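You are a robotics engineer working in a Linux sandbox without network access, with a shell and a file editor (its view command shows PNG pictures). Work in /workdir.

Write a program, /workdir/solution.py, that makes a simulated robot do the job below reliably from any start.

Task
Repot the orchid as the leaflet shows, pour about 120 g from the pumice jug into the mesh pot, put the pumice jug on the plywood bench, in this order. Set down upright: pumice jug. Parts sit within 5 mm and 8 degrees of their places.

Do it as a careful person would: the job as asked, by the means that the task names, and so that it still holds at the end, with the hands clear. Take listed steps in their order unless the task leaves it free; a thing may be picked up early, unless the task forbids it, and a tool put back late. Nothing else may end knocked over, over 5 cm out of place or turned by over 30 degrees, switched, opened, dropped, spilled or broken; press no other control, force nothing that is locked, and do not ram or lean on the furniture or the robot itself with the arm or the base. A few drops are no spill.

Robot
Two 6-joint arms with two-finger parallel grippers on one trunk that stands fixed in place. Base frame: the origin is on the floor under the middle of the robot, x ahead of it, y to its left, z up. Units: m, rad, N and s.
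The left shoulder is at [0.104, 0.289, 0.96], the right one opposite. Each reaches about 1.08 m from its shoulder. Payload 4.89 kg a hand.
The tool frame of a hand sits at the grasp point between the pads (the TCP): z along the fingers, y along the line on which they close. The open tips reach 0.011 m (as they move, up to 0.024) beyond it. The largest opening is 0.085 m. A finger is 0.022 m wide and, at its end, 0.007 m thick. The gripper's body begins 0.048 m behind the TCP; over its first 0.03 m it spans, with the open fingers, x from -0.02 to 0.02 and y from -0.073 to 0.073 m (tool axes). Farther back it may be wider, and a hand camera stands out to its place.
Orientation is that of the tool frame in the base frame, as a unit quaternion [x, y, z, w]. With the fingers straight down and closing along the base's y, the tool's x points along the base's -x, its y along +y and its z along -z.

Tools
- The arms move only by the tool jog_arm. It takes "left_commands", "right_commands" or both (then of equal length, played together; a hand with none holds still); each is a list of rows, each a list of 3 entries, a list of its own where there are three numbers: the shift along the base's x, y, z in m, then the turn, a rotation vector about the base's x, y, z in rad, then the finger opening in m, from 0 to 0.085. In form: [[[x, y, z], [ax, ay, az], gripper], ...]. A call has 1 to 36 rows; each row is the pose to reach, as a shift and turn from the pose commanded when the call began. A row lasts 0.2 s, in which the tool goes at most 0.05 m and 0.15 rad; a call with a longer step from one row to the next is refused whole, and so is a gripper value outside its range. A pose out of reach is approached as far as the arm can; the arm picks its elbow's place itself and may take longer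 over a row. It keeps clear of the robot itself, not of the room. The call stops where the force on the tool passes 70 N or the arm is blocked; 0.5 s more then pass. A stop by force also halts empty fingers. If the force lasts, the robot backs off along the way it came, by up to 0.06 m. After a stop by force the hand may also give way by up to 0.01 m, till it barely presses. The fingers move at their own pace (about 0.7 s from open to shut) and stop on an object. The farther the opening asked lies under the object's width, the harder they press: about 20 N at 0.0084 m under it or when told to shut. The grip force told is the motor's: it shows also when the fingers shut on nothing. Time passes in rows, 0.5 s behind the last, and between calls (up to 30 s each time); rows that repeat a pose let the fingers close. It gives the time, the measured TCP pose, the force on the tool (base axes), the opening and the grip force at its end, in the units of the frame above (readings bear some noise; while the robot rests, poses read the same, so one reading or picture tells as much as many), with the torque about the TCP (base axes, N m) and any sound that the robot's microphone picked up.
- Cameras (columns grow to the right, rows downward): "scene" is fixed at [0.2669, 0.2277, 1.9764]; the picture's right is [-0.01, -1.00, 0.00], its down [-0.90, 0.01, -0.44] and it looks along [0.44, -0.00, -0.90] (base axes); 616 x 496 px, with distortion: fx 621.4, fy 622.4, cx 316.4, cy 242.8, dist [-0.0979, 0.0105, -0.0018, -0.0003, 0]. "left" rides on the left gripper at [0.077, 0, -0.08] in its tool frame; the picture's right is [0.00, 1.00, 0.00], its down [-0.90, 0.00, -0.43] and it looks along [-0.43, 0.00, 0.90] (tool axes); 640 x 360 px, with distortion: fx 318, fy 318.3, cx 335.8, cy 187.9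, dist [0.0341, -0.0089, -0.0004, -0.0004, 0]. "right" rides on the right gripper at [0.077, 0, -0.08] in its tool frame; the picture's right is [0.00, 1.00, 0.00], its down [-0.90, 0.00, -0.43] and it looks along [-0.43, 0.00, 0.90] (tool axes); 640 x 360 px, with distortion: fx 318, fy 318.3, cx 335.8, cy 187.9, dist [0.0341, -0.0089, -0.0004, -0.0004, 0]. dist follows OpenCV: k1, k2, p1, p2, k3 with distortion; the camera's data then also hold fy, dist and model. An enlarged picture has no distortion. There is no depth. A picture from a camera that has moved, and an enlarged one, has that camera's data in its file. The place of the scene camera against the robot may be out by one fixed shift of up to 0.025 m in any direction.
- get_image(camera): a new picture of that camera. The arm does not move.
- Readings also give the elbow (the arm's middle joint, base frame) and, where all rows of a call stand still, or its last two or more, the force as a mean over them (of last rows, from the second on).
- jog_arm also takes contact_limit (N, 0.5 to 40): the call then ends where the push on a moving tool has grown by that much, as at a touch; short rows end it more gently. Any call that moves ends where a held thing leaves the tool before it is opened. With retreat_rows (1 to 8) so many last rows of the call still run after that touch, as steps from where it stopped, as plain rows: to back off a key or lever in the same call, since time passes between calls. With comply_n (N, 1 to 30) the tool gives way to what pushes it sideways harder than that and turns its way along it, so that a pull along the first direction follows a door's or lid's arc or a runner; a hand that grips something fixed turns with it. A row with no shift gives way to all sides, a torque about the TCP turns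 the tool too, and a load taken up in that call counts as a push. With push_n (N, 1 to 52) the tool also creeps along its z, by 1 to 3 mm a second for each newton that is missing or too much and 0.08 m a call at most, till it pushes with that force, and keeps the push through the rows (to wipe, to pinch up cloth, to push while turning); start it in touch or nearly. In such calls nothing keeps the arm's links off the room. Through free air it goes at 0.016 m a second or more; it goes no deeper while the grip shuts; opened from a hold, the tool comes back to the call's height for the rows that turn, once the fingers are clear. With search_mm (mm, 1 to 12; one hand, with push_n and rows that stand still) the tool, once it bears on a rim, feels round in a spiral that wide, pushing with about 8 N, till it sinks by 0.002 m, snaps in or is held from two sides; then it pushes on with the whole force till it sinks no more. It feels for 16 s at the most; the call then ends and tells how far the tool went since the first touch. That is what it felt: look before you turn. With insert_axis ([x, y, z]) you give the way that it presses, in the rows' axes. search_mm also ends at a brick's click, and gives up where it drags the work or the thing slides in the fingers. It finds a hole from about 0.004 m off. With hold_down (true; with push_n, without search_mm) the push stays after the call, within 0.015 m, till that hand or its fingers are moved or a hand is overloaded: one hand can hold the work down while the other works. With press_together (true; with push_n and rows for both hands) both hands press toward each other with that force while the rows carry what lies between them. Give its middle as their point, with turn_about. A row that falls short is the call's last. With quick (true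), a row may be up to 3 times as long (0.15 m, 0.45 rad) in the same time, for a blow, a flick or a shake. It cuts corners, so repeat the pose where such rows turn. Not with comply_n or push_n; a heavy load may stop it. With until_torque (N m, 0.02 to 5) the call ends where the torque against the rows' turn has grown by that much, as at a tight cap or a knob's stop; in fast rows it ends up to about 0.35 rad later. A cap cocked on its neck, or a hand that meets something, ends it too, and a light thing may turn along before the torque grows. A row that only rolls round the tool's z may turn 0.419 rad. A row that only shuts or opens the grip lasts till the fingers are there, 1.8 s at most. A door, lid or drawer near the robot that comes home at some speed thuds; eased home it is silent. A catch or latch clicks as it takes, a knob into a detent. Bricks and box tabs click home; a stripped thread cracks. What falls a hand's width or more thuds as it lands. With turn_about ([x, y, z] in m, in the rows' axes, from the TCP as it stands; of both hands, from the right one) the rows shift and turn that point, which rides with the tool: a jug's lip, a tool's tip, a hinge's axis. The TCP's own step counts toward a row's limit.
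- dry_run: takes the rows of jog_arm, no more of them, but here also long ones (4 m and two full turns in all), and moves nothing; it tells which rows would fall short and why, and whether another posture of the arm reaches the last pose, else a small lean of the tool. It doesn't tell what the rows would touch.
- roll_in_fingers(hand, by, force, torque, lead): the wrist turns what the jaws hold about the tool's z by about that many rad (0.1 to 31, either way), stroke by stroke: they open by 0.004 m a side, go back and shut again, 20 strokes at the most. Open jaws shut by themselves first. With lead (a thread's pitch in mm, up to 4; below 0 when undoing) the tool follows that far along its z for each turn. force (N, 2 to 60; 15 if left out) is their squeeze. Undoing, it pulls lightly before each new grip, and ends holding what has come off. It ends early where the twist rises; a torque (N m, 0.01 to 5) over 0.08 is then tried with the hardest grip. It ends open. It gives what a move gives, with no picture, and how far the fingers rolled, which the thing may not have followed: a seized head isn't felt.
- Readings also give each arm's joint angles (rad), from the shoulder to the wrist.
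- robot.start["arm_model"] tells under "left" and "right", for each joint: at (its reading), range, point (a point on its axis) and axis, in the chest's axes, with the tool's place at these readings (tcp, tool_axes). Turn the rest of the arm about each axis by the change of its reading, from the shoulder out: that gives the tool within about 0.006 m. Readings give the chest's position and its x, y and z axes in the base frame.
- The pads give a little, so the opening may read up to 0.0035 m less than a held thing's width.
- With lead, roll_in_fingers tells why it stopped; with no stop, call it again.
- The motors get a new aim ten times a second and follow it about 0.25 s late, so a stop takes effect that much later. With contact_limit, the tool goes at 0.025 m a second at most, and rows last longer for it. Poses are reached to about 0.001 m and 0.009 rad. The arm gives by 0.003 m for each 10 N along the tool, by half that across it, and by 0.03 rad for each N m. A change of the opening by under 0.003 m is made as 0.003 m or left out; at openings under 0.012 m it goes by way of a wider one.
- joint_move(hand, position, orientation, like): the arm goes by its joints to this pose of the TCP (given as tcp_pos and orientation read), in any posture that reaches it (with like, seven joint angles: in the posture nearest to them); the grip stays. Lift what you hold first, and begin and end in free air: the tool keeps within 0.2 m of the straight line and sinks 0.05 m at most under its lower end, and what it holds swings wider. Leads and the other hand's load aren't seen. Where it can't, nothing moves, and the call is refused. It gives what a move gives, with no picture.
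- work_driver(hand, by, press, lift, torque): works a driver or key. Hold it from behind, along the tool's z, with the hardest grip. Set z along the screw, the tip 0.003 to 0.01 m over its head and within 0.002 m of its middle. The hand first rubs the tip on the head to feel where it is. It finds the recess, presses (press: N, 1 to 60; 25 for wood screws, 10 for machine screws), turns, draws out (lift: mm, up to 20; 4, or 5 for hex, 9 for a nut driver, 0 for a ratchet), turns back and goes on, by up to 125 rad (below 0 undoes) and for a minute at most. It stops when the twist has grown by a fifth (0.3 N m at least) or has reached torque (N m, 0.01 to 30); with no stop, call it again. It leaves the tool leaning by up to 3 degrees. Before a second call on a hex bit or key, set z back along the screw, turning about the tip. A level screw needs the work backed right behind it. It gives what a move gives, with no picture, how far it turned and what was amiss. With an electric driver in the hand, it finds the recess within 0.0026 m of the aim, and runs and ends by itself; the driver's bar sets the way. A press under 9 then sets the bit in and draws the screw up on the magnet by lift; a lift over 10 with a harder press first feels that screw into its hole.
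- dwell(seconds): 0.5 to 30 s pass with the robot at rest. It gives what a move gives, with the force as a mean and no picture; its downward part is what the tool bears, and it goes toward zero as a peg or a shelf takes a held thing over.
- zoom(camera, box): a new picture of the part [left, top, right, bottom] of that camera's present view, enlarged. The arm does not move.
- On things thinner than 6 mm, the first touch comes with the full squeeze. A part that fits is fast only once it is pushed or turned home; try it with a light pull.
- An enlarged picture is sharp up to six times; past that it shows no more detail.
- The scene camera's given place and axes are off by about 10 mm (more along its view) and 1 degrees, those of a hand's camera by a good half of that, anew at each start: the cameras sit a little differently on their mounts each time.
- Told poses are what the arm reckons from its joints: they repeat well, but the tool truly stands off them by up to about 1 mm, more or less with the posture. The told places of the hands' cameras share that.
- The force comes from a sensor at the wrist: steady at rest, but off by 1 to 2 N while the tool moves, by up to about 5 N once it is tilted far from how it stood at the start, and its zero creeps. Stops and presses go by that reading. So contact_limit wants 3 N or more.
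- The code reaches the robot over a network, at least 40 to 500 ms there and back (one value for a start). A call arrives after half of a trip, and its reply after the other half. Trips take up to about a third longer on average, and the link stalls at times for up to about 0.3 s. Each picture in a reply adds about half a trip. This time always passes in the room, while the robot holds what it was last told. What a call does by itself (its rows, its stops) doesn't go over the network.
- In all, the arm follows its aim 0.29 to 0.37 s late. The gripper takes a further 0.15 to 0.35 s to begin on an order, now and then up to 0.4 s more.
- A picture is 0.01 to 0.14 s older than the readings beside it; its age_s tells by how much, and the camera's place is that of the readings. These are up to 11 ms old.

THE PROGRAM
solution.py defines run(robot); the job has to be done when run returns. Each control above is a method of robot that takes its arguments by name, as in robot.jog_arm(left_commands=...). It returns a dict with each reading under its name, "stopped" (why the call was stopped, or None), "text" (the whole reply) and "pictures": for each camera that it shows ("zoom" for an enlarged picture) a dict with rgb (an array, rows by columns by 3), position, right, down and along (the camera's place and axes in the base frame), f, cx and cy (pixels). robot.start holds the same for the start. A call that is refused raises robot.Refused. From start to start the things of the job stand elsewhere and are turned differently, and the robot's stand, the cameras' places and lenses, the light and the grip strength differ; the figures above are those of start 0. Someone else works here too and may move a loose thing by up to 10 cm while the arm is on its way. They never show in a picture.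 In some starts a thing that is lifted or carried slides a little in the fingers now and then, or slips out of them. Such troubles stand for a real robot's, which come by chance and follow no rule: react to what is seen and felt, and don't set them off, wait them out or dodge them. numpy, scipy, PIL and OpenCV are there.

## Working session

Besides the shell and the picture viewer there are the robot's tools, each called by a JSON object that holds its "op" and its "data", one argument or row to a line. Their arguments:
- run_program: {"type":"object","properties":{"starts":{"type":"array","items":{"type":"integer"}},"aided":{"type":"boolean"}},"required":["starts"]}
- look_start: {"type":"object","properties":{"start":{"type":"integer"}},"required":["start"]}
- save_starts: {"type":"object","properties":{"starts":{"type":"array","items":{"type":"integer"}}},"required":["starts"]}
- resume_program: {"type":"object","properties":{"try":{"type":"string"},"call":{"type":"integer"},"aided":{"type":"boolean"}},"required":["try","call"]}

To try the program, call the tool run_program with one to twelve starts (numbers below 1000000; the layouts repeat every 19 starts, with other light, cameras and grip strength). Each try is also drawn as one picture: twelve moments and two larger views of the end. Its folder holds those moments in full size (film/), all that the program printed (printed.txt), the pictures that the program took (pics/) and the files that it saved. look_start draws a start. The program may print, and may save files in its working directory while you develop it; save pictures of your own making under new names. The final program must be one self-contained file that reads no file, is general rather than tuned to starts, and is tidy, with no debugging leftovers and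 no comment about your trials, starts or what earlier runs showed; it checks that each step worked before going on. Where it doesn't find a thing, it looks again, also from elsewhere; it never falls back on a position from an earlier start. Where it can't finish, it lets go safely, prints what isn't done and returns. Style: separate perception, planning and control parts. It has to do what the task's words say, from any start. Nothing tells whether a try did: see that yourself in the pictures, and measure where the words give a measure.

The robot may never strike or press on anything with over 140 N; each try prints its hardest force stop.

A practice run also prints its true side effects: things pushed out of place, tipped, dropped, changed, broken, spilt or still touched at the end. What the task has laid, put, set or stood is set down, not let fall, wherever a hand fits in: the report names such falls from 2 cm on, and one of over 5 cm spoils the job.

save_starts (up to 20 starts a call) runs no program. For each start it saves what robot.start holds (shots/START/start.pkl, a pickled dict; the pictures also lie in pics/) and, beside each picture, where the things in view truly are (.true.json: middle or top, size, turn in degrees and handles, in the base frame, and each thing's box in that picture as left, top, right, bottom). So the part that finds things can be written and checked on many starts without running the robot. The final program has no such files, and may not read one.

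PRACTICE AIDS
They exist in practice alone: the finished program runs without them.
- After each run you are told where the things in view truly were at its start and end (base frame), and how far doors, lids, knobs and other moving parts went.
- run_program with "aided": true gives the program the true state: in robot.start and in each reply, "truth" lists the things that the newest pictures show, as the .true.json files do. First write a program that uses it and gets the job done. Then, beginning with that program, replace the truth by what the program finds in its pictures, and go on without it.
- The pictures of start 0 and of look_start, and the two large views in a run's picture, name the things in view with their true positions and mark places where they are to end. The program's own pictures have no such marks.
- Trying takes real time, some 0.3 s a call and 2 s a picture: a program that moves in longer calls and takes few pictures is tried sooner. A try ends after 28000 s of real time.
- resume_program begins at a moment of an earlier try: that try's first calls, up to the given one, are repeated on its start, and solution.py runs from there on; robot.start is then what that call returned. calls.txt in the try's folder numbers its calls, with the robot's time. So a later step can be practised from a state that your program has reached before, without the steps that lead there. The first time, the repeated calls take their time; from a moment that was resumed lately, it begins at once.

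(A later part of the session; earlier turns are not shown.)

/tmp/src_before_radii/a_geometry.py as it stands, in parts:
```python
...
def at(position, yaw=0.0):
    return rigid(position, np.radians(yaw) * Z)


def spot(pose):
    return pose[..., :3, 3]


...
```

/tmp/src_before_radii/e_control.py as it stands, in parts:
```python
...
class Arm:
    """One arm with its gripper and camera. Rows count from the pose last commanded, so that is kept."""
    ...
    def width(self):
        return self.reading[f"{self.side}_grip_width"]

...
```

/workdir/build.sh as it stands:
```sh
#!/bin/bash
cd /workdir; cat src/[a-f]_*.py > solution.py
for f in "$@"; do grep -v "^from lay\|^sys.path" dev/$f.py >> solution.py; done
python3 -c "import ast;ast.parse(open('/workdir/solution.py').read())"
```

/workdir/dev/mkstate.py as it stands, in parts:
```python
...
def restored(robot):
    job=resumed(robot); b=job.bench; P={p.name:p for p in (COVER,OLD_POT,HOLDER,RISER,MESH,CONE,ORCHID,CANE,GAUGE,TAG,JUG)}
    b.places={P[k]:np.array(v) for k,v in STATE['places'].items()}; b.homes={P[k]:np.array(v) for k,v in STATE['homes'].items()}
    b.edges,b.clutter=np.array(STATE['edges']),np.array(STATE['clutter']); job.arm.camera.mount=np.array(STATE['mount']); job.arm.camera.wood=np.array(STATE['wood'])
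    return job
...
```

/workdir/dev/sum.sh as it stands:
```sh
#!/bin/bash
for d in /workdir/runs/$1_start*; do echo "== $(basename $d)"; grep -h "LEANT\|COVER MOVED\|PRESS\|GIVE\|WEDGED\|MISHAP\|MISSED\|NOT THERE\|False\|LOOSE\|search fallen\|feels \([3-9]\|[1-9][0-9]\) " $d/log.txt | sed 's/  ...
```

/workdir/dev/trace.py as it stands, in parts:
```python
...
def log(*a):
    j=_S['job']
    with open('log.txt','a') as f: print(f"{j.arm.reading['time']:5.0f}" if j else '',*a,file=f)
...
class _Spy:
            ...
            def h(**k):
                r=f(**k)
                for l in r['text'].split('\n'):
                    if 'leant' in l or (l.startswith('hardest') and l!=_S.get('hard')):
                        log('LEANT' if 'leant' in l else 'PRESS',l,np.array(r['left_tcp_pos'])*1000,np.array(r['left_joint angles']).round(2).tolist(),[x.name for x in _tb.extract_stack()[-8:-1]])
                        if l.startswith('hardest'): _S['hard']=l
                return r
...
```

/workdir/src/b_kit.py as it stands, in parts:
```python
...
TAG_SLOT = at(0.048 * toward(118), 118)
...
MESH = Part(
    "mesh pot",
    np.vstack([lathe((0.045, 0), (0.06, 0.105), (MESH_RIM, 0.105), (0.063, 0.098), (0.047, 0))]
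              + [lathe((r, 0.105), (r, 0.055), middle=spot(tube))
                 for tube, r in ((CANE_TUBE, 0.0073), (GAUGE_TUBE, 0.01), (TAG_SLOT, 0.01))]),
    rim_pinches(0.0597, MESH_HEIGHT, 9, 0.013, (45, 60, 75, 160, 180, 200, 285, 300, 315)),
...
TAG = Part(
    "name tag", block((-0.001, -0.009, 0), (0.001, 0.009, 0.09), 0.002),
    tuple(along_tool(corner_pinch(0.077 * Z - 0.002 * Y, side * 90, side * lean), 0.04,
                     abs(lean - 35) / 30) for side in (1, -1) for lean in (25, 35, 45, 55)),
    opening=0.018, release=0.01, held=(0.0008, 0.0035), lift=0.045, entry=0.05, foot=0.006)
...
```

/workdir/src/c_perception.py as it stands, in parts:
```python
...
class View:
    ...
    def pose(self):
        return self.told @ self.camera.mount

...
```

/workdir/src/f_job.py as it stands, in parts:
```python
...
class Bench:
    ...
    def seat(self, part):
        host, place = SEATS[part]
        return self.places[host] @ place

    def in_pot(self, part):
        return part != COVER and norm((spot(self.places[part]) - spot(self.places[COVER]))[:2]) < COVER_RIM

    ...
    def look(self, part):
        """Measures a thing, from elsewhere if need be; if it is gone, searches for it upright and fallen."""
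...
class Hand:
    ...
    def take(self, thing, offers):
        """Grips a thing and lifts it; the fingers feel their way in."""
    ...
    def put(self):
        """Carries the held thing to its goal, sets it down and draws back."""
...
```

{"op": "run_program", "data": {
  "starts": [285,291,284,293,267,269]
}}

```text
start 285: the program ran to its end; ended at 1040 s after 357 calls; force stops 0; side effects: none; picture: runs/083_start285/film.png
truly, at the start (base frame, m): pot riser middle [0.803, 0.106, 0.75], turned -85.0 degrees; mesh pot middle [1.034, -0.022, 0.793], turned -64.0 degrees; air cone middle [0.72, 0.225, 0.764], turned -78.0 degrees; potbound orchid middle [0.818, 0.441, 0.869], turned -89.0 degrees; green cane middle [0.738, 0.449, 0.846], turned -90.0 degrees; water level gauge middle [0.735, 0.401, 0.791], turned -90.0 degrees; yellow name tag middle [0.736, 0.351, 0.791], turned -90.0 degrees; pumice jug middle [0.76, -0.043, 0.803], turned 111.0 degrees; plywood bench top [0.96, -0.079, 0.74], turned -90.0 degrees; green riser middle [0.75, -0.206, 0.807], turned -90.0 degrees; red riser middle [0.75, -0.154, 0.784], turned -90.0 degrees; blue riser middle [0.75, -0.258, 0.799], turned -90.0 degrees; yellow riser middle [0.75, -0.31, 0.792], turned -90.0 degrees
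truly, at the end (base frame, m): mesh pot middle [0.88, 0.262, 0.821], turned -89.0 degrees; potbound orchid middle [0.883, 0.266, 0.902], turned -90.0 degrees; green cane middle [0.927, 0.262, 0.932], turned -89.0 degrees; water level gauge middle [0.86, 0.222, 0.877], turned -90.0 degrees; yellow name tag middle [0.858, 0.304, 0.887], turned -151.0 degrees; pumice jug middle [0.683, -0.057, 0.803], turned 161.0 degrees; plywood bench top [0.96, -0.079, 0.74], turned -90.0 degrees; yellow riser middle [0.75, -0.31, 0.792], turned -90.0 degrees; pressure gauge middle [0.75, -0.362, 0.771], turned -90.0 degrees
Done; about 118 g were poured.

start 291: the program ran to its end; ended at 918 s after 299 calls; force stops 0; side effects: none; picture: runs/083_start291/film.png
truly, at the start (base frame, m): pot riser middle [0.664, 0.198, 0.75], turned 101.0 degrees; mesh pot middle [0.931, -0.049, 0.793], turned -73.0 degrees; air cone middle [0.701, 0.414, 0.764], turned -64.0 degrees; potbound orchid middle [0.902, 0.394, 0.869], turned -125.0 degrees; green cane middle [0.738, 0.348, 0.846], turned -90.0 degrees; water level gauge middle [0.735, 0.301, 0.791], turned -90.0 degrees; yellow name tag middle [0.736, 0.251, 0.791], turned -90.0 degrees; pumice jug middle [0.769, -0.057, 0.803], turned -123.0 degrees; plywood bench top [0.96, -0.179, 0.74], turned -90.0 degrees
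truly, at the end (base frame, m): mesh pot middle [0.879, 0.16, 0.821], turned -90.0 degrees; potbound orchid middle [0.882, 0.164, 0.902], turned -91.0 degrees; green cane middle [0.924, 0.161, 0.932], turned -97.0 degrees; water level gauge middle [0.858, 0.119, 0.877], turned -90.0 degrees; yellow name tag middle [0.857, 0.2, 0.887], turned -152.0 degrees; pumice jug middle [0.674, -0.151, 0.803], turned 156.0 degrees; plywood bench top [0.96, -0.179, 0.74], turned -90.0 degrees; blue riser middle [0.75, -0.358, 0.799], turned -90.0 degrees; yellow riser middle [0.75, -0.41, 0.792], turned -90.0 degrees; green riser middle [0.75, -0.306, 0.807], turned -90.0 degrees; pressure gauge middle [0.75, -0.462, 0.771], turned -90.0 degrees
Done; about 116 g were poured.

start 284: the program ran to its end; ended at 975 s after 322 calls; force stops 0; side effects: none; picture: runs/083_start284/film.png
truly, at the start (base frame, m): pot riser middle [0.719, 0.075, 0.75], turned -176.0 degrees; mesh pot middle [0.958, -0.054, 0.793], turned -156.0 degrees; air cone middle [0.659, 0.375, 0.764], turned -28.0 degrees; potbound orchid middle [0.83, 0.377, 0.869], turned -71.0 degrees; green cane middle [0.738, 0.348, 0.846], turned -90.0 degrees; water level gauge middle [0.735, 0.301, 0.791], turned -90.0 degrees; yellow name tag middle [0.736, 0.251, 0.791], turned -90.0 degrees; pumice jug middle [0.779, -0.057, 0.803], turned 88.0 degrees; plywood bench top [0.96, -0.179, 0.74], turned -90.0 degrees
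truly, at the end (base frame, m): mesh pot middle [0.881, 0.161, 0.821], turned -90.0 degrees; potbound orchid middle [0.883, 0.165, 0.902], turned -90.0 degrees; green cane middle [0.929, 0.162, 0.932], turned -90.0 degrees; water level gauge middle [0.86, 0.121, 0.877], turned -89.0 degrees; yellow name tag middle [0.858, 0.202, 0.887], turned -152.0 degrees; pumice jug middle [0.673, -0.154, 0.803], turned 157.0 degrees; plywood bench top [0.96, -0.179, 0.74], turned -90.0 degrees; blue riser middle [0.75, -0.358, 0.799], turned -90.0 degrees; yellow riser middle [0.75, -0.41, 0.792], turned -90.0 degrees; green riser middle [0.75, -0.306, 0.807], turned -90.0 degrees; pressure gauge middle [0.75, -0.462, 0.771], turned -90.0 degrees
Done; about 119 g were poured.

start 293: the program ran to its end; ended at 1183 s after 345 calls; force stops 0; side effects: none; picture: runs/083_start293/film.png
truly, at the start (base frame, m): pot riser middle [0.501, 0.01, 0.75], turned -35.0 degrees; mesh pot middle [0.708, -0.065, 0.793], turned 175.0 degrees; air cone middle [0.483, 0.226, 0.764], turned -15.0 degrees; potbound orchid middle [0.763, 0.454, 0.869], turned -80.0 degrees; green cane middle [0.538, 0.399, 0.846], turned -90.0 degrees; water level gauge middle [0.535, 0.351, 0.791], turned -90.0 degrees; yellow name tag middle [0.536, 0.301, 0.791], turned -90.0 degrees; pumice jug middle [0.694, 0.069, 0.803], turned -1.0 degrees; plywood bench top [0.76, -0.129, 0.74], turned -90.0 degrees; green riser middle [0.55, -0.256, 0.807], turned -90.0 degrees; red riser middle [0.55, -0.204, 0.784], turned -90.0 degrees; blue riser middle [0.55, -0.308, 0.799], turned -90.0 degrees; yellow riser middle [0.55, -0.36, 0.792], turned -90.0 degrees; yellow mist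 nozzle middle [0.68, -0.194, 0.755], turned -90.0 degrees; green mist nozzle middle [0.68, -0.249, 0.755], turned -90.0 degrees; outgrown clear pot middle [0.764, 0.45, 0.776], turned -80.0 degrees
truly, at the end (base frame, m): mesh pot middle [0.679, 0.211, 0.821], turned -90.0 degrees; potbound orchid middle [0.682, 0.214, 0.902], turned -91.0 degrees; green cane middle [0.729, 0.209, 0.932], turned -82.0 degrees; water level gauge middle [0.658, 0.17, 0.877], turned -91.0 degrees; yellow name tag middle [0.657, 0.252, 0.887], turned -152.0 degrees; pumice jug middle [0.498, -0.096, 0.803], turned 129.0 degrees; plywood bench top [0.76, -0.129, 0.74], turned -90.0 degrees; green riser middle [0.55, -0.256, 0.807], turned -90.0 degrees; glazed cover pot middle [0.68, 0.211, 0.798], turned -90.0 degrees
Done; about 117 g were poured.

start 267: the program ran to its end; ended at 1032 s after 313 calls; force stops 0; side effects: none; picture: runs/083_start267/film.png
truly, at the start (base frame, m): pot riser middle [0.619, 0.126, 0.75], turned -97.0 degrees; mesh pot middle [0.782, 0.061, 0.793], turned 93.0 degrees; air cone middle [0.621, 0.257, 0.764], turned -49.0 degrees; potbound orchid middle [0.742, 0.499, 0.869], turned -90.0 degrees; green cane middle [0.638, 0.449, 0.846], turned -90.0 degrees; water level gauge middle [0.635, 0.401, 0.791], turned -90.0 degrees; yellow name tag middle [0.636, 0.351, 0.791], turned -90.0 degrees; pumice jug middle [0.62, -0.018, 0.803], turned -82.0 degrees; plywood bench top [0.86, -0.079, 0.74], turned -90.0 degrees
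truly, at the end (base frame, m): mesh pot middle [0.781, 0.261, 0.821], turned -90.0 degrees; potbound orchid middle [0.782, 0.265, 0.902], turned -91.0 degrees; green cane middle [0.828, 0.261, 0.932], turned -90.0 degrees; water level gauge middle [0.76, 0.22, 0.877], turned -90.0 degrees; yellow name tag middle [0.759, 0.303, 0.887], turned -152.0 degrees; pumice jug middle [0.613, -0.054, 0.803], turned 159.0 degrees; plywood bench top [0.86, -0.079, 0.74], turned -90.0 degrees; yellow riser middle [0.65, -0.31, 0.792], turned -90.0 degrees; pressure gauge middle [0.65, -0.362, 0.771], turned -90.0 degrees; blue riser middle [0.65, -0.258, 0.799], turned -90.0 degrees; nozzle strainer middle [0.65, -0.439, 0.759], turned -90.0 degrees; nozzle strainer middle [0.65, -0.484, 0.759], turned -90.0 degrees; green riser middle [0.65, -0.206, 0.807], turned -90.0 degrees
Done; about 119 g were poured.

start 269: the program ran to its end; ended at 1019 s after 303 calls; force stops 0; side effects: none; picture: runs/083_start269/film.png
truly, at the start (base frame, m): pot riser middle [0.538, 0.013, 0.75], turned 180.0 degrees; mesh pot middle [0.756, -0.029, 0.793], turned 69.0 degrees; air cone middle [0.592, 0.475, 0.764], turned -160.0 degrees; potbound orchid middle [0.728, 0.379, 0.869], turned -61.0 degrees; green cane middle [0.588, 0.349, 0.846], turned -90.0 degrees; water level gauge middle [0.585, 0.301, 0.791], turned -90.0 degrees; yellow name tag middle [0.586, 0.251, 0.791], turned -90.0 degrees; pumice jug middle [0.578, -0.152, 0.803], turned 20.0 degrees; plywood bench top [0.81, -0.179, 0.74], turned -90.0 degrees; outgrown clear pot middle [0.73, 0.375, 0.776], turned -61.0 degrees; red riser middle [0.6, -0.254, 0.784], turned -90.0 degrees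; green riser middle [0.6, -0.306, 0.807], turned -90.0 degrees
truly, at the end (base frame, m): mesh pot middle [0.731, 0.161, 0.821], turned -89.0 degrees; potbound orchid middle [0.733, 0.166, 0.902], turned -89.0 degrees; green cane middle [0.778, 0.161, 0.932], turned -104.0 degrees; water level gauge middle [0.711, 0.12, 0.877], turned -89.0 degrees; yellow name tag middle [0.708, 0.201, 0.887], turned -151.0 degrees; pumice jug middle [0.544, -0.085, 0.803], turned 133.0 degrees; plywood bench top [0.81, -0.179, 0.74], turned -90.0 degrees; blue riser middle [0.6, -0.358, 0.799], turned -90.0 degrees; green riser middle [0.6, -0.306, 0.807], turned -90.0 degrees; red riser middle [0.6, -0.254, 0.784], turned -90.0 degrees
Done; about 117 g were poured.
```

```bash
cd /workdir; dev/sum.sh 083
```

```text
== 083_start267
 429 look orchid [784.5 259.7 772.9] yaw -94.1 tilt 0.2 su 0.83 0.82 0.82 0.72 SEAT [0.6 2.9 0.6] -4.2 0.61 False
0.0 T9 85.0 T4 105.0 T2 118.8 
== 083_start269
 485 look orchid [735.4 159.3 773.2] yaw -95.6 tilt 0.2 su 0.82 0.82 0.82 0.71 SEAT [2.1 2.1 0.8] -7.2 0.9 False
0.0 T7 100.2 T2 116.6 
== 083_start284
0.0 T9 83.0 T4 92.2 T3 107.3 T2 119.3 
== 083_start285
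 246 look mesh pot [878.7 260.9 766.7] yaw 30.0 tilt 0.1 su 0.86 0.86 0.86 SEAT [-0.6 -0.3 0.1] 30.0 5.06 False
 282 look mesh pot [879.4 263.3 766.6] yaw 1.8 tilt 0.1 su 0.82 0.83 0.82 SEAT [0.1 2.1 0. ] 1.8 0.7 False
 316 look mesh pot [880.3 259.2 766.3] yaw -1.9 tilt 0.0 su 0.84 0.84 0.84 SEAT [ 1. -2. -0.3] -1.9 0.76 False
 380 look mesh pot [879.9 259.2 766.4] yaw -1.9 tilt 0.0 su 0.84 0.84 0.84 SEAT [ 0.6 -2. -0.2] -1.9 0.73 False
0.0 T9 63.2 T6 95.4 T3 108.6 T1 118.4 
== 083_start291
0.0 T8 79.1 T4 106.6 T2 116.2 
== 083_start293
 989 jug slid [7.3 7.1] swing -10.3 su 0.61 tilt 2.9 LOOSE
0.0 T9 91.3 T3 101.3 T2 114.1 T1 116.5 
```

View /workdir/runs/083_start293/film.png

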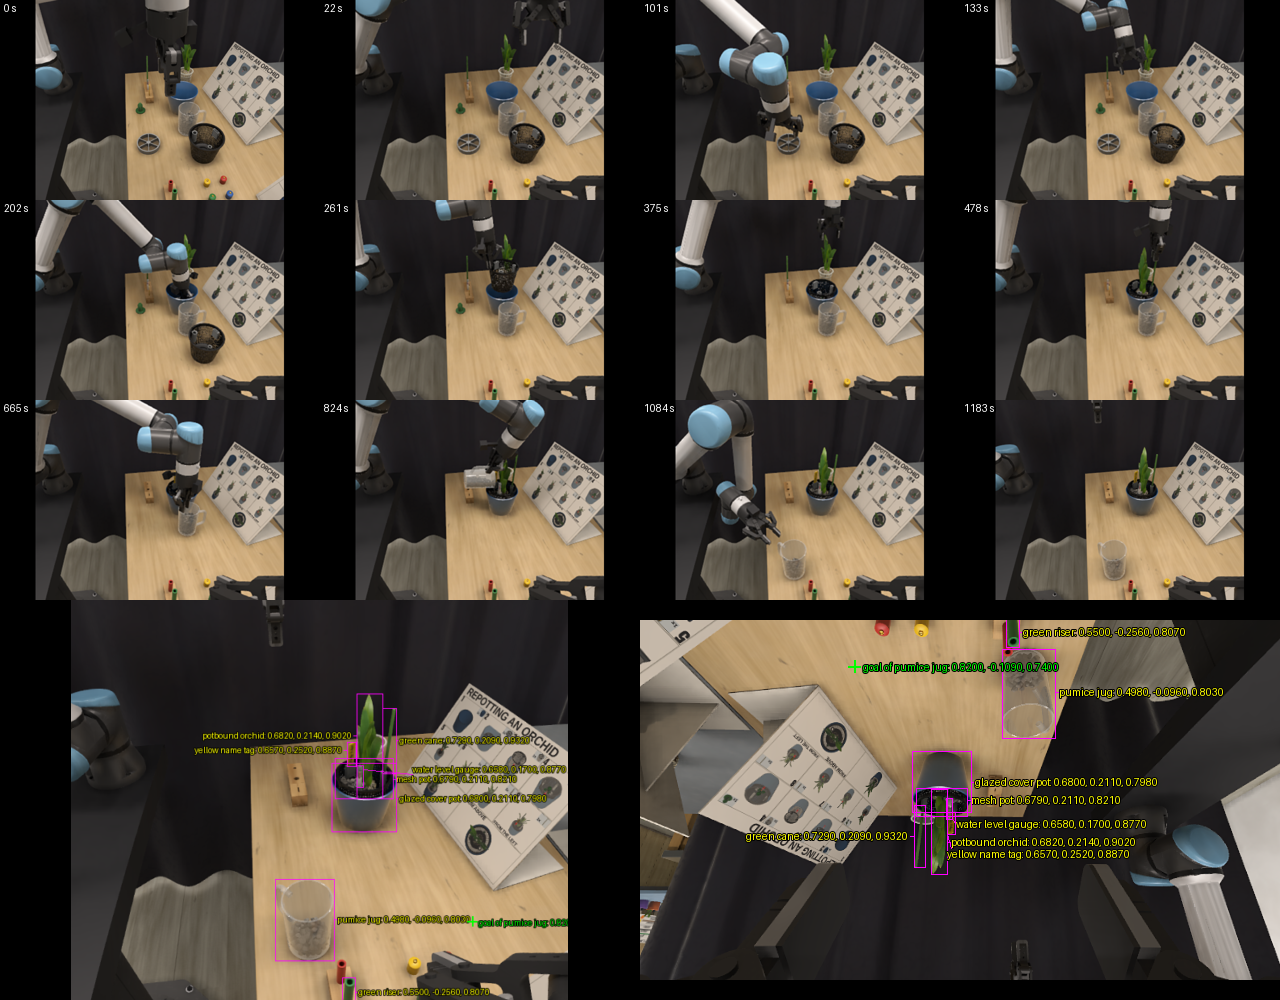

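```bash
cd /workdir; cat dev/resume.py dev/mkstate.py dev/x_reseat.py; ls runs/083_start284/*.pkl | sed -n 24,40p; grep -n "gauge\|name tag" runs/083_start284/log.txt | cut -c1-140
```

```text
def shot(robot,name,P,half,cam='scene'):
    c=robot.get_image(camera=cam)['pictures'][cam]
    d=np.array(P)-c['position']; z=d@c['along']; x=c['cx']+c['f']*(d@c['right'])/z; y=c['cy']+c['f']*(d@c['down'])/z
    H,W=c['rgb'].shape[:2]; hh=min(max(half*c['f']/z,H/12),H/2); hw=hh*W/H; x=np.clip(x,hw,W-hw); y=np.clip(y,hh,H-hh)
    cv2.imwrite(name+'.png',robot.zoom(camera=cam,box=[int(x-hw),int(y-hh),int(x+hw),int(y+hh)])['pictures']['zoom']['rgb'][...,::-1])
def resumed(robot):
    if 'arm_model' not in robot.start: robot.start['arm_model']=ARM_MODEL
    for side in ('left','right'):
        if side not in robot.start['pictures']: robot.start['pictures'][side]=robot.get_image(camera=side)['pictures'][side]
    job=Job(robot)
    if robot.start['left_finger_force']>5: job.arm.opening=0.0
    else: job.arm.opening=min(0.085,robot.start['left_grip_width'])
    return job
def look_pose(P, eye, up):
    al=np.array(P,float)-eye; al/=np.linalg.norm(al); dn=-np.array(up,float); dn-=al*(dn@al); dn/=np.linalg.norm(dn); rt=np.cross(dn,al)
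    a=np.radians(25.6); M=np.column_stack([[0,1,0],[-np.cos(a),0,-np.sin(a)],[-np.sin(a),0,np.cos(a)]])
    T=np.eye(4); T[:3,:3]=np.column_stack([rt,dn,al])@M.T; T[:3,3]=np.array(eye)-T[:3,:3]@[0.077,0,-0.08]; return T
ARM_MODEL={'left': {'at': [0.01257, 0.13736, 0.0, 1.43169, 1.56853, 1.57045, 0.01292], 'range': [[-2.96706, 2.96706], [-1.65806, 1.95477], [0.0, 0.0], [0.03491, 2.86234], [-1.15192, 4.76475], [-2.96706, 2.96706], [-3.05433, 3.05433]], 'point': [[0.06, 0.42, 0.0], [0.0583, 0.282, 0.0], [0.0583, 0.282, 0.0], [0.1181, 0.4123, 0.421], [0.51, 0.4074, 0.4217], [0.5085, 0.2804, 0.4217], [0.6084, 0.2791, 0.3216]], 'axis': [[0.0, 0.0, -1.0], [0.0125, 0.9999, 0.0], [0.0, 0.0, 0.0], [0.0125, 0.9999, 0.0], [-0.0125, -0.9999, 0.0], [0.9999, -0.0125, -0.0005], [0.0006, 0.0004, 1.0]], 'slides': [False, False, False, False, False, False, False], 'tcp': [0.6083, 0.279, 0.1796], 'tool_axes': [[-1.0, -0.0004, 0.0006], [-0.0004, 1.0, -0.0004], [-0.0006, -0.0004, -1.0]]}, 'right': {'at': [0.16877, 0.00925, 0.0, 1.39853, 1.40813, 1.57149, 0.17017], 'range': [[-2.96706, 2.96706], [-1.65806, 1.95477], [0.0, 0.0], [0.03491, 2.86234], [-1.15192, 4.76475], [-2.96706, 2.96706], [-3.05433, 3.05433]], 'point': [[0.06, -0.42, 0.0], [0.0368, -0.284, 0.0], [0.0368, -0.284, 0.0], [0.0627, -0.4124, 0.425], [0.444, -0.3474, 0.4885], [0.4227, -0.2222, 0.4885], [0.5213, -0.2055, 0.3886]], 'axis': [[0.0, 0.0, 1.0], [-0.168, 0.9858, 0.0], [0.0, 0.0, 0.0], [-0.168, 0.9858, 0.0], [0.168, -0.9858, 0.0], [-0.9858, -0.168, -0.0003], [0.0004, -0.0007, -1.0]], 'slides': [False, False, False, False, False, False, False], 'tcp': [0.5214, -0.2056, 0.2465], 'tool_axes': [[-1.0, 0.0014, -0.0004], [0.0014, 1.0, -0.0007], [0.0004, -0.0007, -1.0]]}}
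"""mkstate.py RUN/pickle-glob : writes dev/state.py with what the program knew then"""
import sys,glob,pickle,numpy as np
f=sorted(glob.glob('/workdir/runs/'+sys.argv[1]))[0]; d=pickle.load(open(f,'rb')); run=f.rsplit('/',1)[0]
c=pickle.load(open(glob.glob(run+'/d003_calib*')[0],'rb'))['clutter']
_,i=np.unique(np.round(c/0.006),axis=0,return_index=True); c=c[i]
homes={}
for g in sorted(glob.glob(run+'/*_near_*')):
    if g>f: break
    e=pickle.load(open(g,'rb')); homes.setdefault(e['name'],e['places'][e['name']].round(5).tolist())
S=dict(places={k:v.round(6).tolist() for k,v in d['places'].items()},homes=homes,edges=d['edges'].tolist(),mount=d['mount'].tolist(),wood=list(map(float,d['wood'])),clutter=c.round(3).tolist())
open('/workdir/dev/state.py','w').write('STATE='+repr(S)+'''
def restored(robot):
    job=resumed(robot); b=job.bench; P={p.name:p for p in (COVER,OLD_POT,HOLDER,RISER,MESH,CONE,ORCHID,CANE,GAUGE,TAG,JUG)}
    b.places={P[k]:np.array(v) for k,v in STATE['places'].items()}; b.homes={P[k]:np.array(v) for k,v in STATE['homes'].items()}
    b.edges,b.clutter=np.array(STATE['edges']),np.array(STATE['clutter']); job.arm.camera.mount=np.array(STATE['mount']); job.arm.camera.wood=np.array(STATE['wood'])
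    return job
''')
def run(robot):
    job=restored(_Spy(robot)); b,h=job.bench,job.hand
    for k in range(3):
        b.look(MESH)
        h.take(MESH,partial(h.offers,MESH)); h.put()
    b.look(MESH); b.look(ORCHID)
runs/083_start284/d024_look_cane.pkl
runs/083_start284/d025_near_cane.pkl
runs/083_start284/d026_look_cane.pkl
runs/083_start284/d027_look_gauge.pkl
runs/083_start284/d028_near_gauge.pkl
runs/083_start284/d029_look_gauge.pkl
runs/083_start284/d030_look_nametag.pkl
runs/083_start284/d031_near_nametag.pkl
runs/083_start284/d032_look_nametag.pkl
runs/083_start284/d033_look_pumicejug.pkl
runs/083_start284/d034_near_pumicejug.pkl
runs/083_start284/d035_look_pumicejug.pkl
runs/083_start284/d036_near_pumicejug.pkl
runs/083_start284/d037_side_jug.pkl
runs/083_start284/d038_level_jug.pkl
runs/083_start284/d039_side_jug.pkl
runs/083_start284/d040_side_jug.pkl
8:   38 search name tag [736.0 250.9 739.9] yaw 173.7 tilt 0.1 su 0.73
39:  488 look gauge [734.6 300.8 745.6] yaw 0.0 tilt 0.1 su 0.95
40:  503   took gauge w 0.012 F 20.4 tool [719.1 301.0 883.6] yaw -179.5 tilt 155.2
41:  520   lowered gauge feels 2 [ 0.8 -0.1  0.3] tilt 0
42:  534 look gauge [859.0 120.8 831.6] yaw 14.0 tilt 0.3 su 0.84 0.86 0.85 0.72 SEAT [-1.1 -0.5  0.5] -1.4 0.23 True
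43:  546 look name tag [734.5 251.1 744.5] yaw 179.0 tilt 0.9 su 1.00
44:  563   took name tag w 0.0019 F 27.2 tool [735.5 230.9 879.9] yaw -91.7 tilt 144.7
45:  579   lowered name tag feels 2 [-0.2  0.2 -0.5] tilt 0
46:  594 look name tag [858.7 202.8 839.8] yaw 118.8 tilt 1.1 su 0.82 0.81 0.90 0.78 SEAT [-1.  -0.5 -1.8] 0.3 0.51 True
```

```bash
cd /workdir; awk '$2>530 && $2<550' runs/083_start284/calls.txt; python3 dev/mkstate.py '083_start284/d030*'; cat > dev/x_tagoff.py <<'E'
def run(robot):
    job=restored(_Spy(robot)); b,h,a=job.bench,job.hand,job.arm
    true=b.places[MESH].copy()
    ff=Arm.feel
    def feel(s,*x,**k):
        r=ff(s,*x,**k)
        if h.plan is not None: log('     feel',r,(spot(s.pose())-spot(h.plan.entry[-1]))*1000,np.array(s.reading['left_wrist_force']),s.width(),s.reading['stopped'] and s.reading['stopped'][:50])
        return r
    Arm.feel=feel
    b.look(TAG)
    for off in ((0.0026,0),(-0.0026,0),(0,0.003)):
        good=b.places[MESH].copy()
        b.places[MESH]=at((good@TAG_SLOT)[:3,:3]@[*off,0])@good
        log('OFFSET',off)
        try:
            part=replace(TAG,lift=0.05) if b.in_pot(TAG) else TAG
            h.take(TAG,lambda space:[(part,[(b.seat(TAG),0)])]); h.put()
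        except Failed as e:
            log('FAILED',e); break
        b.places[MESH]=good; b.look(TAG)
E
./build.sh trace resume state x_tagoff
```

```text
165 534.3 s jog_arm
166 534.4 s zoom
167 540.4 s jog_arm
168 540.5 s zoom
169 545.6 s jog_arm
170 545.6 s zoom
```

{"op": "resume_program", "data": {
  "try": "083_start284",
  "call": 166
}}

```text
start 284: the program ran to its end; ended at 729 s after 69 calls; force stops 0; side effects: none; picture: runs/084_start284/film.png
truly, at the start (base frame, m): pot riser middle [0.719, 0.075, 0.75], turned -176.0 degrees; mesh pot middle [0.958, -0.054, 0.793], turned -156.0 degrees; air cone middle [0.659, 0.375, 0.764], turned -28.0 degrees; potbound orchid middle [0.83, 0.377, 0.869], turned -71.0 degrees; green cane middle [0.738, 0.348, 0.846], turned -90.0 degrees; water level gauge middle [0.735, 0.301, 0.791], turned -90.0 degrees; yellow name tag middle [0.736, 0.251, 0.791], turned -90.0 degrees; pumice jug middle [0.779, -0.057, 0.803], turned 88.0 degrees; plywood bench top [0.96, -0.179, 0.74], turned -90.0 degrees
truly, at the end (base frame, m): mesh pot middle [0.879, 0.162, 0.821], turned -86.0 degrees; potbound orchid middle [0.879, 0.167, 0.902], turned -88.0 degrees; green cane middle [0.926, 0.166, 0.932], turned -86.0 degrees; water level gauge middle [0.86, 0.121, 0.877], turned -86.0 degrees; yellow name tag middle [0.853, 0.203, 0.887], turned -151.0 degrees; pumice jug middle [0.779, -0.057, 0.803], turned 88.0 degrees; plywood bench top [0.96, -0.179, 0.74], turned -90.0 degrees; glazed cover pot middle [0.88, 0.161, 0.798], turned -90.0 degrees; outgrown clear pot middle [0.831, 0.373, 0.776], turned -71.0 degrees; blue riser middle [0.75, -0.358, 0.799], turned -90.0 degrees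; yellow riser middle [0.75, -0.41, 0.792], turned -90.0 degrees; leaflet middle [1.174, 0.118, 0.873], turned -88.0 degrees; green riser middle [0.75, -0.306, 0.807], turned -90.0 degrees; pressure gauge middle [0.75, -0.462, 0.771], turned -90.0 degrees
```

```bash
cd /workdir; cut -c1-150 runs/084_start284/log.txt
```

```text
  545 look name tag [734.6 251.1 744.5] yaw 178.8 tilt 0.9 su 1.00
  545 OFFSET (0.0026, 0)
  562   took name tag w 0.0019 F 27.6 tool [735.8 230.0 879.6] yaw -91.6 tilt 144.7
  576      feel True [-0.2 -0.7  4.6] [ 1.3  0.3 -0.7] 0.0019 None
  578      feel False [-0.5 -0.7 -0.8] [1.1 0.3 0. ] 0.0019 stopped in row 10 (left hand): the force on the to
  578   lowered name tag feels 2 [-0.5 -0.7 -0.8] tilt 0
  592 look name tag [855.3 206.3 841.0] yaw 118.2 tilt 0.3 su 0.89 0.89 0.86 0.70 SEAT [ 1.7  0.9 -0.3] -0.2 0.36 True
  592 OFFSET (-0.0026, 0)
  610   took name tag w 0.0019 F 28.0 tool [837.2 196.1 981.1] yaw 28.0 tilt 144.7
  616      feel False [ 0.1 -0.1 30.5] [1.7 0.1 0.5] 0.0019 stopped in row 18 (left hand): the force on the to
  620      feel False [-1.7 -0.6 30.6] [ 1.3 -0.2  0.2] 0.0019 stopped in row 10 (left hand): the force on the to
  624      feel False [ 1.1  1.3 30.7] [1.1 0.1 0.4] 0.0019 stopped in row 11 (left hand): the force on the to
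  631      feel True [ 1.7 -2.3  4.4] [ 1.6  0.1 -0.5] 0.0019 None
  634      feel True [ 1.6 -2.3 -8.5] [ 0.6 -0.2 -0.9] 0.0019 None
  641      feel False [-0.6  0.8 30.7] [1.2 0.3 0.2] 0.0019 stopped in row 20 (left hand): the force on the to
  645      feel False [-2.6 -1.7 30.7] [1.4 0.  0. ] 0.0019 stopped in row 11 (left hand): the force on the to
  650      feel False [ 2.   2.  27.3] [ 0.7  0.2 -1.8] 0.0019 stopped in row 15 (left hand): the force on the to
  653      feel False [-0.8 -2.6 30.3] [1.7 0.3 0.1] 0.0019 stopped in row 10 (left hand): the force on the to
  661      feel True [-2.   1.4  4.6] [ 1.   0.4 -0.4] 0.0019 None
  663      feel False [-2.2  1.3 -0.2] [0.8 0.3 0.1] 0.0019 stopped in row 10 (left hand): the force on the to
  663   lowered name tag feels 11 [-2.2  1.3 -0.2] tilt 0
  686 look name tag [857.6 202.4 839.4] yaw 121.4 tilt 1.3 su 0.89 0.90 0.91 0.75 SEAT [-2.6 -0.5 -2.2] 2.2 0.53 True
  686 OFFSET (0, 0.003)
  702   took name tag w 0.0019 F 27.7 tool [838.3 192.5 979.1] yaw -147.6 tilt 144.4
  711      feel True [-0.  -0.3  4.8] [ 1.   0.1 -1.4] 0.0019 None
  714      feel False [-0.1 -0.4 -2.7] [1.8 0.6 0.1] 0.0019 stopped in row 11 (left hand): the force on the to
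  714   lowered name tag feels 2 [-0.1 -0.4 -2.7] tilt 0
  729 look name tag [854.7 202.1 841.6] yaw 120.8 tilt 0.9 su 0.91 0.90 0.91 0.79 SEAT [-1.3 -0.4  0. ] -0.8 0.16 True
```

```bash
cd /workdir; ./build.sh trace
```

```text
(no output)
```

{"op": "run_program", "data": {
  "starts": [270,272,276,277,278,279,280,281]
}}

```text
start 270: the program ran to its end; ended at 1189 s after 372 calls; force stops 0; side effects: none; picture: runs/085_start270/film.png
truly, at the start (base frame, m): pot riser middle [0.561, 0.068, 0.75], turned 163.0 degrees; mesh pot middle [0.761, 0.061, 0.793], turned -107.0 degrees; air cone middle [0.599, 0.194, 0.764], turned -157.0 degrees; potbound orchid middle [0.767, 0.494, 0.869], turned -96.0 degrees; green cane middle [0.588, 0.449, 0.846], turned -90.0 degrees; water level gauge middle [0.585, 0.401, 0.791], turned -90.0 degrees; yellow name tag middle [0.586, 0.351, 0.791], turned -90.0 degrees; pumice jug middle [0.575, -0.068, 0.803], turned 173.0 degrees; plywood bench top [0.81, -0.079, 0.74], turned -90.0 degrees; green riser middle [0.6, -0.206, 0.807], turned -90.0 degrees; red riser middle [0.6, -0.154, 0.784], turned -90.0 degrees; blue riser middle [0.6, -0.258, 0.799], turned -90.0 degrees; yellow riser middle [0.6, -0.31, 0.792], turned -90.0 degrees; yellow mist nozzle middle [0.73, -0.144, 0.755], turned -90.0 degrees; pressure gauge middle [0.6, -0.362, 0.771], turned -90.0 degrees; green mist nozzle middle [0.73, -0.199, 0.755], turned -90.0 degrees
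truly, at the end (base frame, m): mesh pot middle [0.73, 0.26, 0.821], turned -91.0 degrees; potbound orchid middle [0.732, 0.264, 0.902], turned -91.0 degrees; green cane middle [0.778, 0.259, 0.932], turned -97.0 degrees; water level gauge middle [0.709, 0.22, 0.877], turned -90.0 degrees; yellow name tag middle [0.709, 0.302, 0.887], turned -153.0 degrees; pumice jug middle [0.59, -0.024, 0.803], turned 160.0 degrees; plywood bench top [0.81, -0.079, 0.74], turned -90.0 degrees; yellow riser middle [0.6, -0.31, 0.792], turned -90.0 degrees; pressure gauge middle [0.6, -0.362, 0.771], turned -90.0 degrees; blue riser middle [0.6, -0.258, 0.799], turned -90.0 degrees; nozzle strainer middle [0.6, -0.439, 0.759], turned -90.0 degrees; green riser middle [0.6, -0.206, 0.807], turned -90.0 degrees
While pouring the pumice: the arm did not get through (stopped in row 7 (left hand): the held thing left the tool; the commanded pose is now the measured one).
Done; about 119 g were poured.

start 272: the program ran to its end; ended at 1266 s after 387 calls; force stops 0; side effects: none; picture: runs/085_start272/film.png
truly, at the start (base frame, m): pot riser middle [0.664, 0.198, 0.75], turned 101.0 degrees; mesh pot middle [0.931, -0.049, 0.793], turned -73.0 degrees; air cone middle [0.701, 0.414, 0.764], turned -64.0 degrees; potbound orchid middle [0.902, 0.394, 0.869], turned -125.0 degrees; green cane middle [0.738, 0.348, 0.846], turned -90.0 degrees; water level gauge middle [0.735, 0.301, 0.791], turned -90.0 degrees; yellow name tag middle [0.736, 0.251, 0.791], turned -90.0 degrees; pumice jug middle [0.769, -0.057, 0.803], turned -123.0 degrees; plywood bench top [0.96, -0.179, 0.74], turned -90.0 degrees
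truly, at the end (base frame, m): mesh pot middle [0.878, 0.159, 0.821], turned -92.0 degrees; potbound orchid middle [0.881, 0.163, 0.902], turned -92.0 degrees; green cane middle [0.924, 0.157, 0.932], turned -80.0 degrees; water level gauge middle [0.856, 0.119, 0.877], turned 128.0 degrees; yellow name tag middle [0.857, 0.201, 0.887], turned -154.0 degrees; pumice jug middle [0.685, -0.151, 0.803], turned 158.0 degrees; plywood bench top [0.96, -0.179, 0.74], turned -90.0 degrees; blue riser middle [0.75, -0.358, 0.799], turned -90.0 degrees; yellow riser middle [0.75, -0.41, 0.792], turned -90.0 degrees; green riser middle [0.75, -0.306, 0.807], turned -90.0 degrees; pressure gauge middle [0.75, -0.462, 0.771], turned -90.0 degrees
While placing the gauge: the arm did not get through (stopped in row 11 (left hand): the held thing left the tool; the commanded pose is now the measured one).
Done; about 115 g were poured.

start 276: the program ran to its end; ended at 1107 s after 354 calls; force stops 0; side effects: none; picture: runs/085_start276/film.png
truly, at the start (base frame, m): pot riser middle [0.616, 0.078, 0.75], turned -89.0 degrees; mesh pot middle [0.823, 0.034, 0.793], turned 90.0 degrees; air cone middle [0.548, 0.403, 0.764], turned -74.0 degrees; potbound orchid middle [0.716, 0.42, 0.869], turned -73.0 degrees; green cane middle [0.638, 0.399, 0.846], turned -90.0 degrees; water level gauge middle [0.635, 0.351, 0.791], turned -90.0 degrees; yellow name tag middle [0.636, 0.301, 0.791], turned -90.0 degrees; pumice jug middle [0.627, -0.059, 0.803], turned 73.0 degrees; plywood bench top [0.86, -0.129, 0.74], turned -90.0 degrees
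truly, at the end (base frame, m): mesh pot middle [0.779, 0.21, 0.821], turned -90.0 degrees; potbound orchid middle [0.781, 0.216, 0.902], turned -90.0 degrees; green cane middle [0.827, 0.21, 0.932], turned -94.0 degrees; water level gauge middle [0.758, 0.17, 0.877], turned -74.0 degrees; yellow name tag middle [0.759, 0.252, 0.887], turned -152.0 degrees; pumice jug middle [0.588, -0.097, 0.803], turned 137.0 degrees; plywood bench top [0.86, -0.129, 0.74], turned -90.0 degrees; yellow riser middle [0.65, -0.36, 0.792], turned -90.0 degrees; blue riser middle [0.65, -0.308, 0.799], turned -90.0 degrees; pressure gauge middle [0.65, -0.412, 0.771], turned -90.0 degrees; green riser middle [0.65, -0.256, 0.807], turned -90.0 degrees; nozzle strainer middle [0.65, -0.489, 0.759], turned -90.0 degrees
While pouring the pumice: the arm did not get through (stopped in row 6 (left hand): the held thing left the tool; the commanded pose is now the measured one).
Done; about 120 g were poured.

start 277: the program ran to its end; ended at 1151 s after 370 calls; force stops 0; side effects: none; picture: runs/085_start277/film.png
truly, at the start (base frame, m): pot riser middle [0.649, -0.006, 0.75], turned 52.0 degrees; mesh pot middle [0.802, 0.0, 0.793], turned -4.0 degrees; air cone middle [0.617, 0.156, 0.764], turned 55.0 degrees; potbound orchid middle [0.736, 0.392, 0.869], turned -122.0 degrees; green cane middle [0.638, 0.348, 0.846], turned -90.0 degrees; water level gauge middle [0.635, 0.301, 0.791], turned -90.0 degrees; yellow name tag middle [0.636, 0.251, 0.791], turned -90.0 degrees; pumice jug middle [0.618, -0.142, 0.803], turned 177.0 degrees; plywood bench top [0.86, -0.179, 0.74], turned -90.0 degrees; green riser middle [0.65, -0.306, 0.807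], turned -90.0 degrees; red riser middle [0.65, -0.254, 0.784], turned -90.0 degrees; blue riser middle [0.65, -0.358, 0.799], turned -90.0 degrees; yellow riser middle [0.65, -0.41, 0.792], turned -90.0 degrees
truly, at the end (base frame, m): mesh pot middle [0.779, 0.161, 0.821], turned -89.0 degrees; potbound orchid middle [0.781, 0.166, 0.902], turned -89.0 degrees; green cane middle [0.827, 0.162, 0.932], turned -93.0 degrees; water level gauge middle [0.759, 0.12, 0.877], turned -88.0 degrees; yellow name tag middle [0.755, 0.204, 0.887], turned -151.0 degrees; pumice jug middle [0.613, -0.094, 0.803], turned 156.0 degrees; plywood bench top [0.86, -0.179, 0.74], turned -90.0 degrees; blue riser middle [0.65, -0.358, 0.799], turned -90.0 degrees; yellow riser middle [0.65, -0.41, 0.792], turned -90.0 degrees; green riser middle [0.65, -0.306, 0.807], turned -90.0 degrees; pressure gauge middle [0.65, -0.462, 0.771], turned -90.0 degrees; red riser middle [0.65, -0.254, 0.784], turned -90.0 degrees
While placing the air cone: the air cone is not in the hand.
Done; about 120 g were poured.

start 278: the program ran to its end; ended at 981 s after 323 calls; force stops 0; side effects: none; picture: runs/085_start278/film.png
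truly, at the start (base frame, m): pot riser middle [0.701, 0.029, 0.75], turned -34.0 degrees; mesh pot middle [0.856, -0.013, 0.793], turned -172.0 degrees; air cone middle [0.791, 0.28, 0.764], turned 96.0 degrees; potbound orchid middle [0.964, 0.358, 0.869], turned -88.0 degrees; green cane middle [0.738, 0.349, 0.846], turned -90.0 degrees; water level gauge middle [0.735, 0.301, 0.791], turned -90.0 degrees; yellow name tag middle [0.736, 0.251, 0.791], turned -90.0 degrees; pumice jug middle [0.722, -0.144, 0.803], turned -85.0 degrees; plywood bench top [0.96, -0.179, 0.74], turned -90.0 degrees; red riser middle [0.75, -0.254, 0.784], turned -90.0 degrees; green riser middle [0.75, -0.306, 0.807], turned -90.0 degrees
truly, at the end (base frame, m): mesh pot middle [0.88, 0.162, 0.821], turned -90.0 degrees; potbound orchid middle [0.883, 0.166, 0.902], turned -91.0 degrees; green cane middle [0.927, 0.161, 0.932], turned -104.0 degrees; water level gauge middle [0.859, 0.121, 0.877], turned -90.0 degrees; yellow name tag middle [0.859, 0.203, 0.887], turned -152.0 degrees; pumice jug middle [0.672, -0.148, 0.803], turned 159.0 degrees; plywood bench top [0.96, -0.179, 0.74], turned -90.0 degrees; blue riser middle [0.75, -0.358, 0.799], turned -90.0 degrees; green riser middle [0.75, -0.306, 0.807], turned -90.0 degrees
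Done; about 118 g were poured.

start 279: the program ran to its end; ended at 911 s after 297 calls; force stops 0; side effects: none; picture: runs/085_start279/film.png
truly, at the start (base frame, m): pot riser middle [0.585, 0.079, 0.75], turned -85.0 degrees; mesh pot middle [0.805, -0.102, 0.793], turned 19.0 degrees; air cone middle [0.659, 0.185, 0.764], turned -51.0 degrees; potbound orchid middle [0.836, 0.354, 0.869], turned -75.0 degrees; green cane middle [0.638, 0.349, 0.846], turned -90.0 degrees; water level gauge middle [0.635, 0.301, 0.791], turned -90.0 degrees; yellow name tag middle [0.636, 0.251, 0.791], turned -90.0 degrees; pumice jug middle [0.617, -0.147, 0.803], turned -13.0 degrees; plywood bench top [0.86, -0.179, 0.74], turned -90.0 degrees; green riser middle [0.65, -0.306, 0.807], turned -90.0 degrees; red riser middle [0.65, -0.254, 0.784], turned -90.0 degrees; blue riser middle [0.65, -0.358, 0.799], turned -90.0 degrees; yellow riser middle [0.65, -0.41, 0.792], turned -90.0 degrees
truly, at the end (base frame, m): mesh pot middle [0.779, 0.163, 0.821], turned -91.0 degrees; potbound orchid middle [0.782, 0.168, 0.902], turned -91.0 degrees; green cane middle [0.826, 0.163, 0.932], turned -93.0 degrees; water level gauge middle [0.757, 0.123, 0.877], turned -91.0 degrees; yellow name tag middle [0.758, 0.207, 0.887], turned -153.0 degrees; pumice jug middle [0.591, -0.085, 0.803], turned 134.0 degrees; plywood bench top [0.86, -0.179, 0.74], turned -90.0 degrees; blue riser middle [0.65, -0.358, 0.799], turned -90.0 degrees; green riser middle [0.65, -0.306, 0.807], turned -90.0 degrees; red riser middle [0.65, -0.254, 0.784], turned -90.0 degrees
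Done; about 121 g were poured.

start 280: the program ran to its end; ended at 1325 s after 438 calls; force stops 0; side effects: none; picture: runs/085_start280/film.png
truly, at the start (base frame, m): pot riser middle [0.668, 0.067, 0.75], turned -65.0 degrees; mesh pot middle [0.88, 0.016, 0.793], turned -90.0 degrees; air cone middle [0.666, 0.181, 0.764], turned 46.0 degrees; potbound orchid middle [0.846, 0.405, 0.869], turned -87.0 degrees; green cane middle [0.688, 0.399, 0.846], turned -90.0 degrees; water level gauge middle [0.685, 0.351, 0.791], turned -90.0 degrees; yellow name tag middle [0.686, 0.301, 0.791], turned -90.0 degrees; pumice jug middle [0.688, -0.08, 0.803], turned 88.0 degrees; plywood bench top [0.91, -0.129, 0.74], turned -90.0 degrees; green riser middle [0.7, -0.256, 0.807], turned -90.0 degrees; red riser middle [0.7, -0.204, 0.784], turned -90.0 degrees; outgrown clear pot middle [0.846, 0.401, 0.776], turned -87.0 degrees; blue riser middle [0.7, -0.308, 0.799], turned -90.0 degrees; yellow riser middle [0.7, -0.36, 0.792], turned -90.0 degrees
truly, at the end (base frame, m): mesh pot middle [0.828, 0.211, 0.821], turned -89.0 degrees; potbound orchid middle [0.83, 0.216, 0.902], turned -89.0 degrees; green cane middle [0.876, 0.212, 0.932], turned -84.0 degrees; water level gauge middle [0.808, 0.17, 0.877], turned -89.0 degrees; yellow name tag middle [0.805, 0.251, 0.887], turned -151.0 degrees; pumice jug middle [0.624, -0.108, 0.803], turned 169.0 degrees; plywood bench top [0.91, -0.129, 0.74], turned -90.0 degrees; yellow riser middle [0.7, -0.36, 0.792], turned -90.0 degrees; blue riser middle [0.7, -0.308, 0.799], turned -90.0 degrees; pressure gauge middle [0.7, -0.412, 0.771], turned -90.0 degrees; green riser middle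 [0.7, -0.256, 0.807], turned -90.0 degrees
While placing the riser: the arm did not get through (stopped in row 9 (left hand): the held thing left the tool; the commanded pose is now the measured one).
While placing the mesh pot: the arm did not get through (stopped in row 5 (left hand): the held thing left the tool; the commanded pose is now the measured one).
While placing the name tag: the name tag is not in the hand.
Done; about 117 g were poured.

start 281: the program ran to its end; ended at 1282 s after 407 calls; force stops 0; side effects: none; picture: runs/085_start281/film.png
truly, at the start (base frame, m): pot riser middle [0.677, 0.228, 0.75], turned -95.0 degrees; mesh pot middle [0.846, 0.064, 0.793], turned 105.0 degrees; air cone middle [0.741, 0.429, 0.764], turned 47.0 degrees; potbound orchid middle [0.834, 0.5, 0.869], turned -99.0 degrees; green cane middle [0.688, 0.449, 0.846], turned -90.0 degrees; water level gauge middle [0.685, 0.401, 0.791], turned -90.0 degrees; yellow name tag middle [0.686, 0.351, 0.791], turned -90.0 degrees; pumice jug middle [0.676, -0.045, 0.803], turned -150.0 degrees; plywood bench top [0.91, -0.079, 0.74], turned -90.0 degrees; green riser middle [0.7, -0.206, 0.807], turned -90.0 degrees; red riser middle [0.7, -0.154, 0.784], turned -90.0 degrees; blue riser middle [0.7, -0.258, 0.799], turned -90.0 degrees; yellow riser middle [0.7, -0.31, 0.792], turned -90.0 degrees
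truly, at the end (base frame, m): mesh pot middle [0.83, 0.261, 0.821], turned -89.0 degrees; potbound orchid middle [0.832, 0.266, 0.902], turned -89.0 degrees; green cane middle [0.876, 0.262, 0.932], turned -96.0 degrees; water level gauge middle [0.809, 0.22, 0.877], turned -90.0 degrees; yellow name tag middle [0.807, 0.302, 0.887], turned -151.0 degrees; pumice jug middle [0.661, -0.055, 0.803], turned 161.0 degrees; plywood bench top [0.91, -0.079, 0.74], turned -90.0 degrees; yellow riser middle [0.7, -0.31, 0.792], turned -90.0 degrees; pressure gauge middle [0.7, -0.362, 0.771], turned -90.0 degrees; blue riser middle [0.7, -0.258, 0.799], turned -90.0 degrees; nozzle strainer middle [0.7, -0.439, 0.759], turned -90.0 degrees
While placing the mesh pot: the mesh pot does not go into its place.
Done; about 121 g were poured.
```

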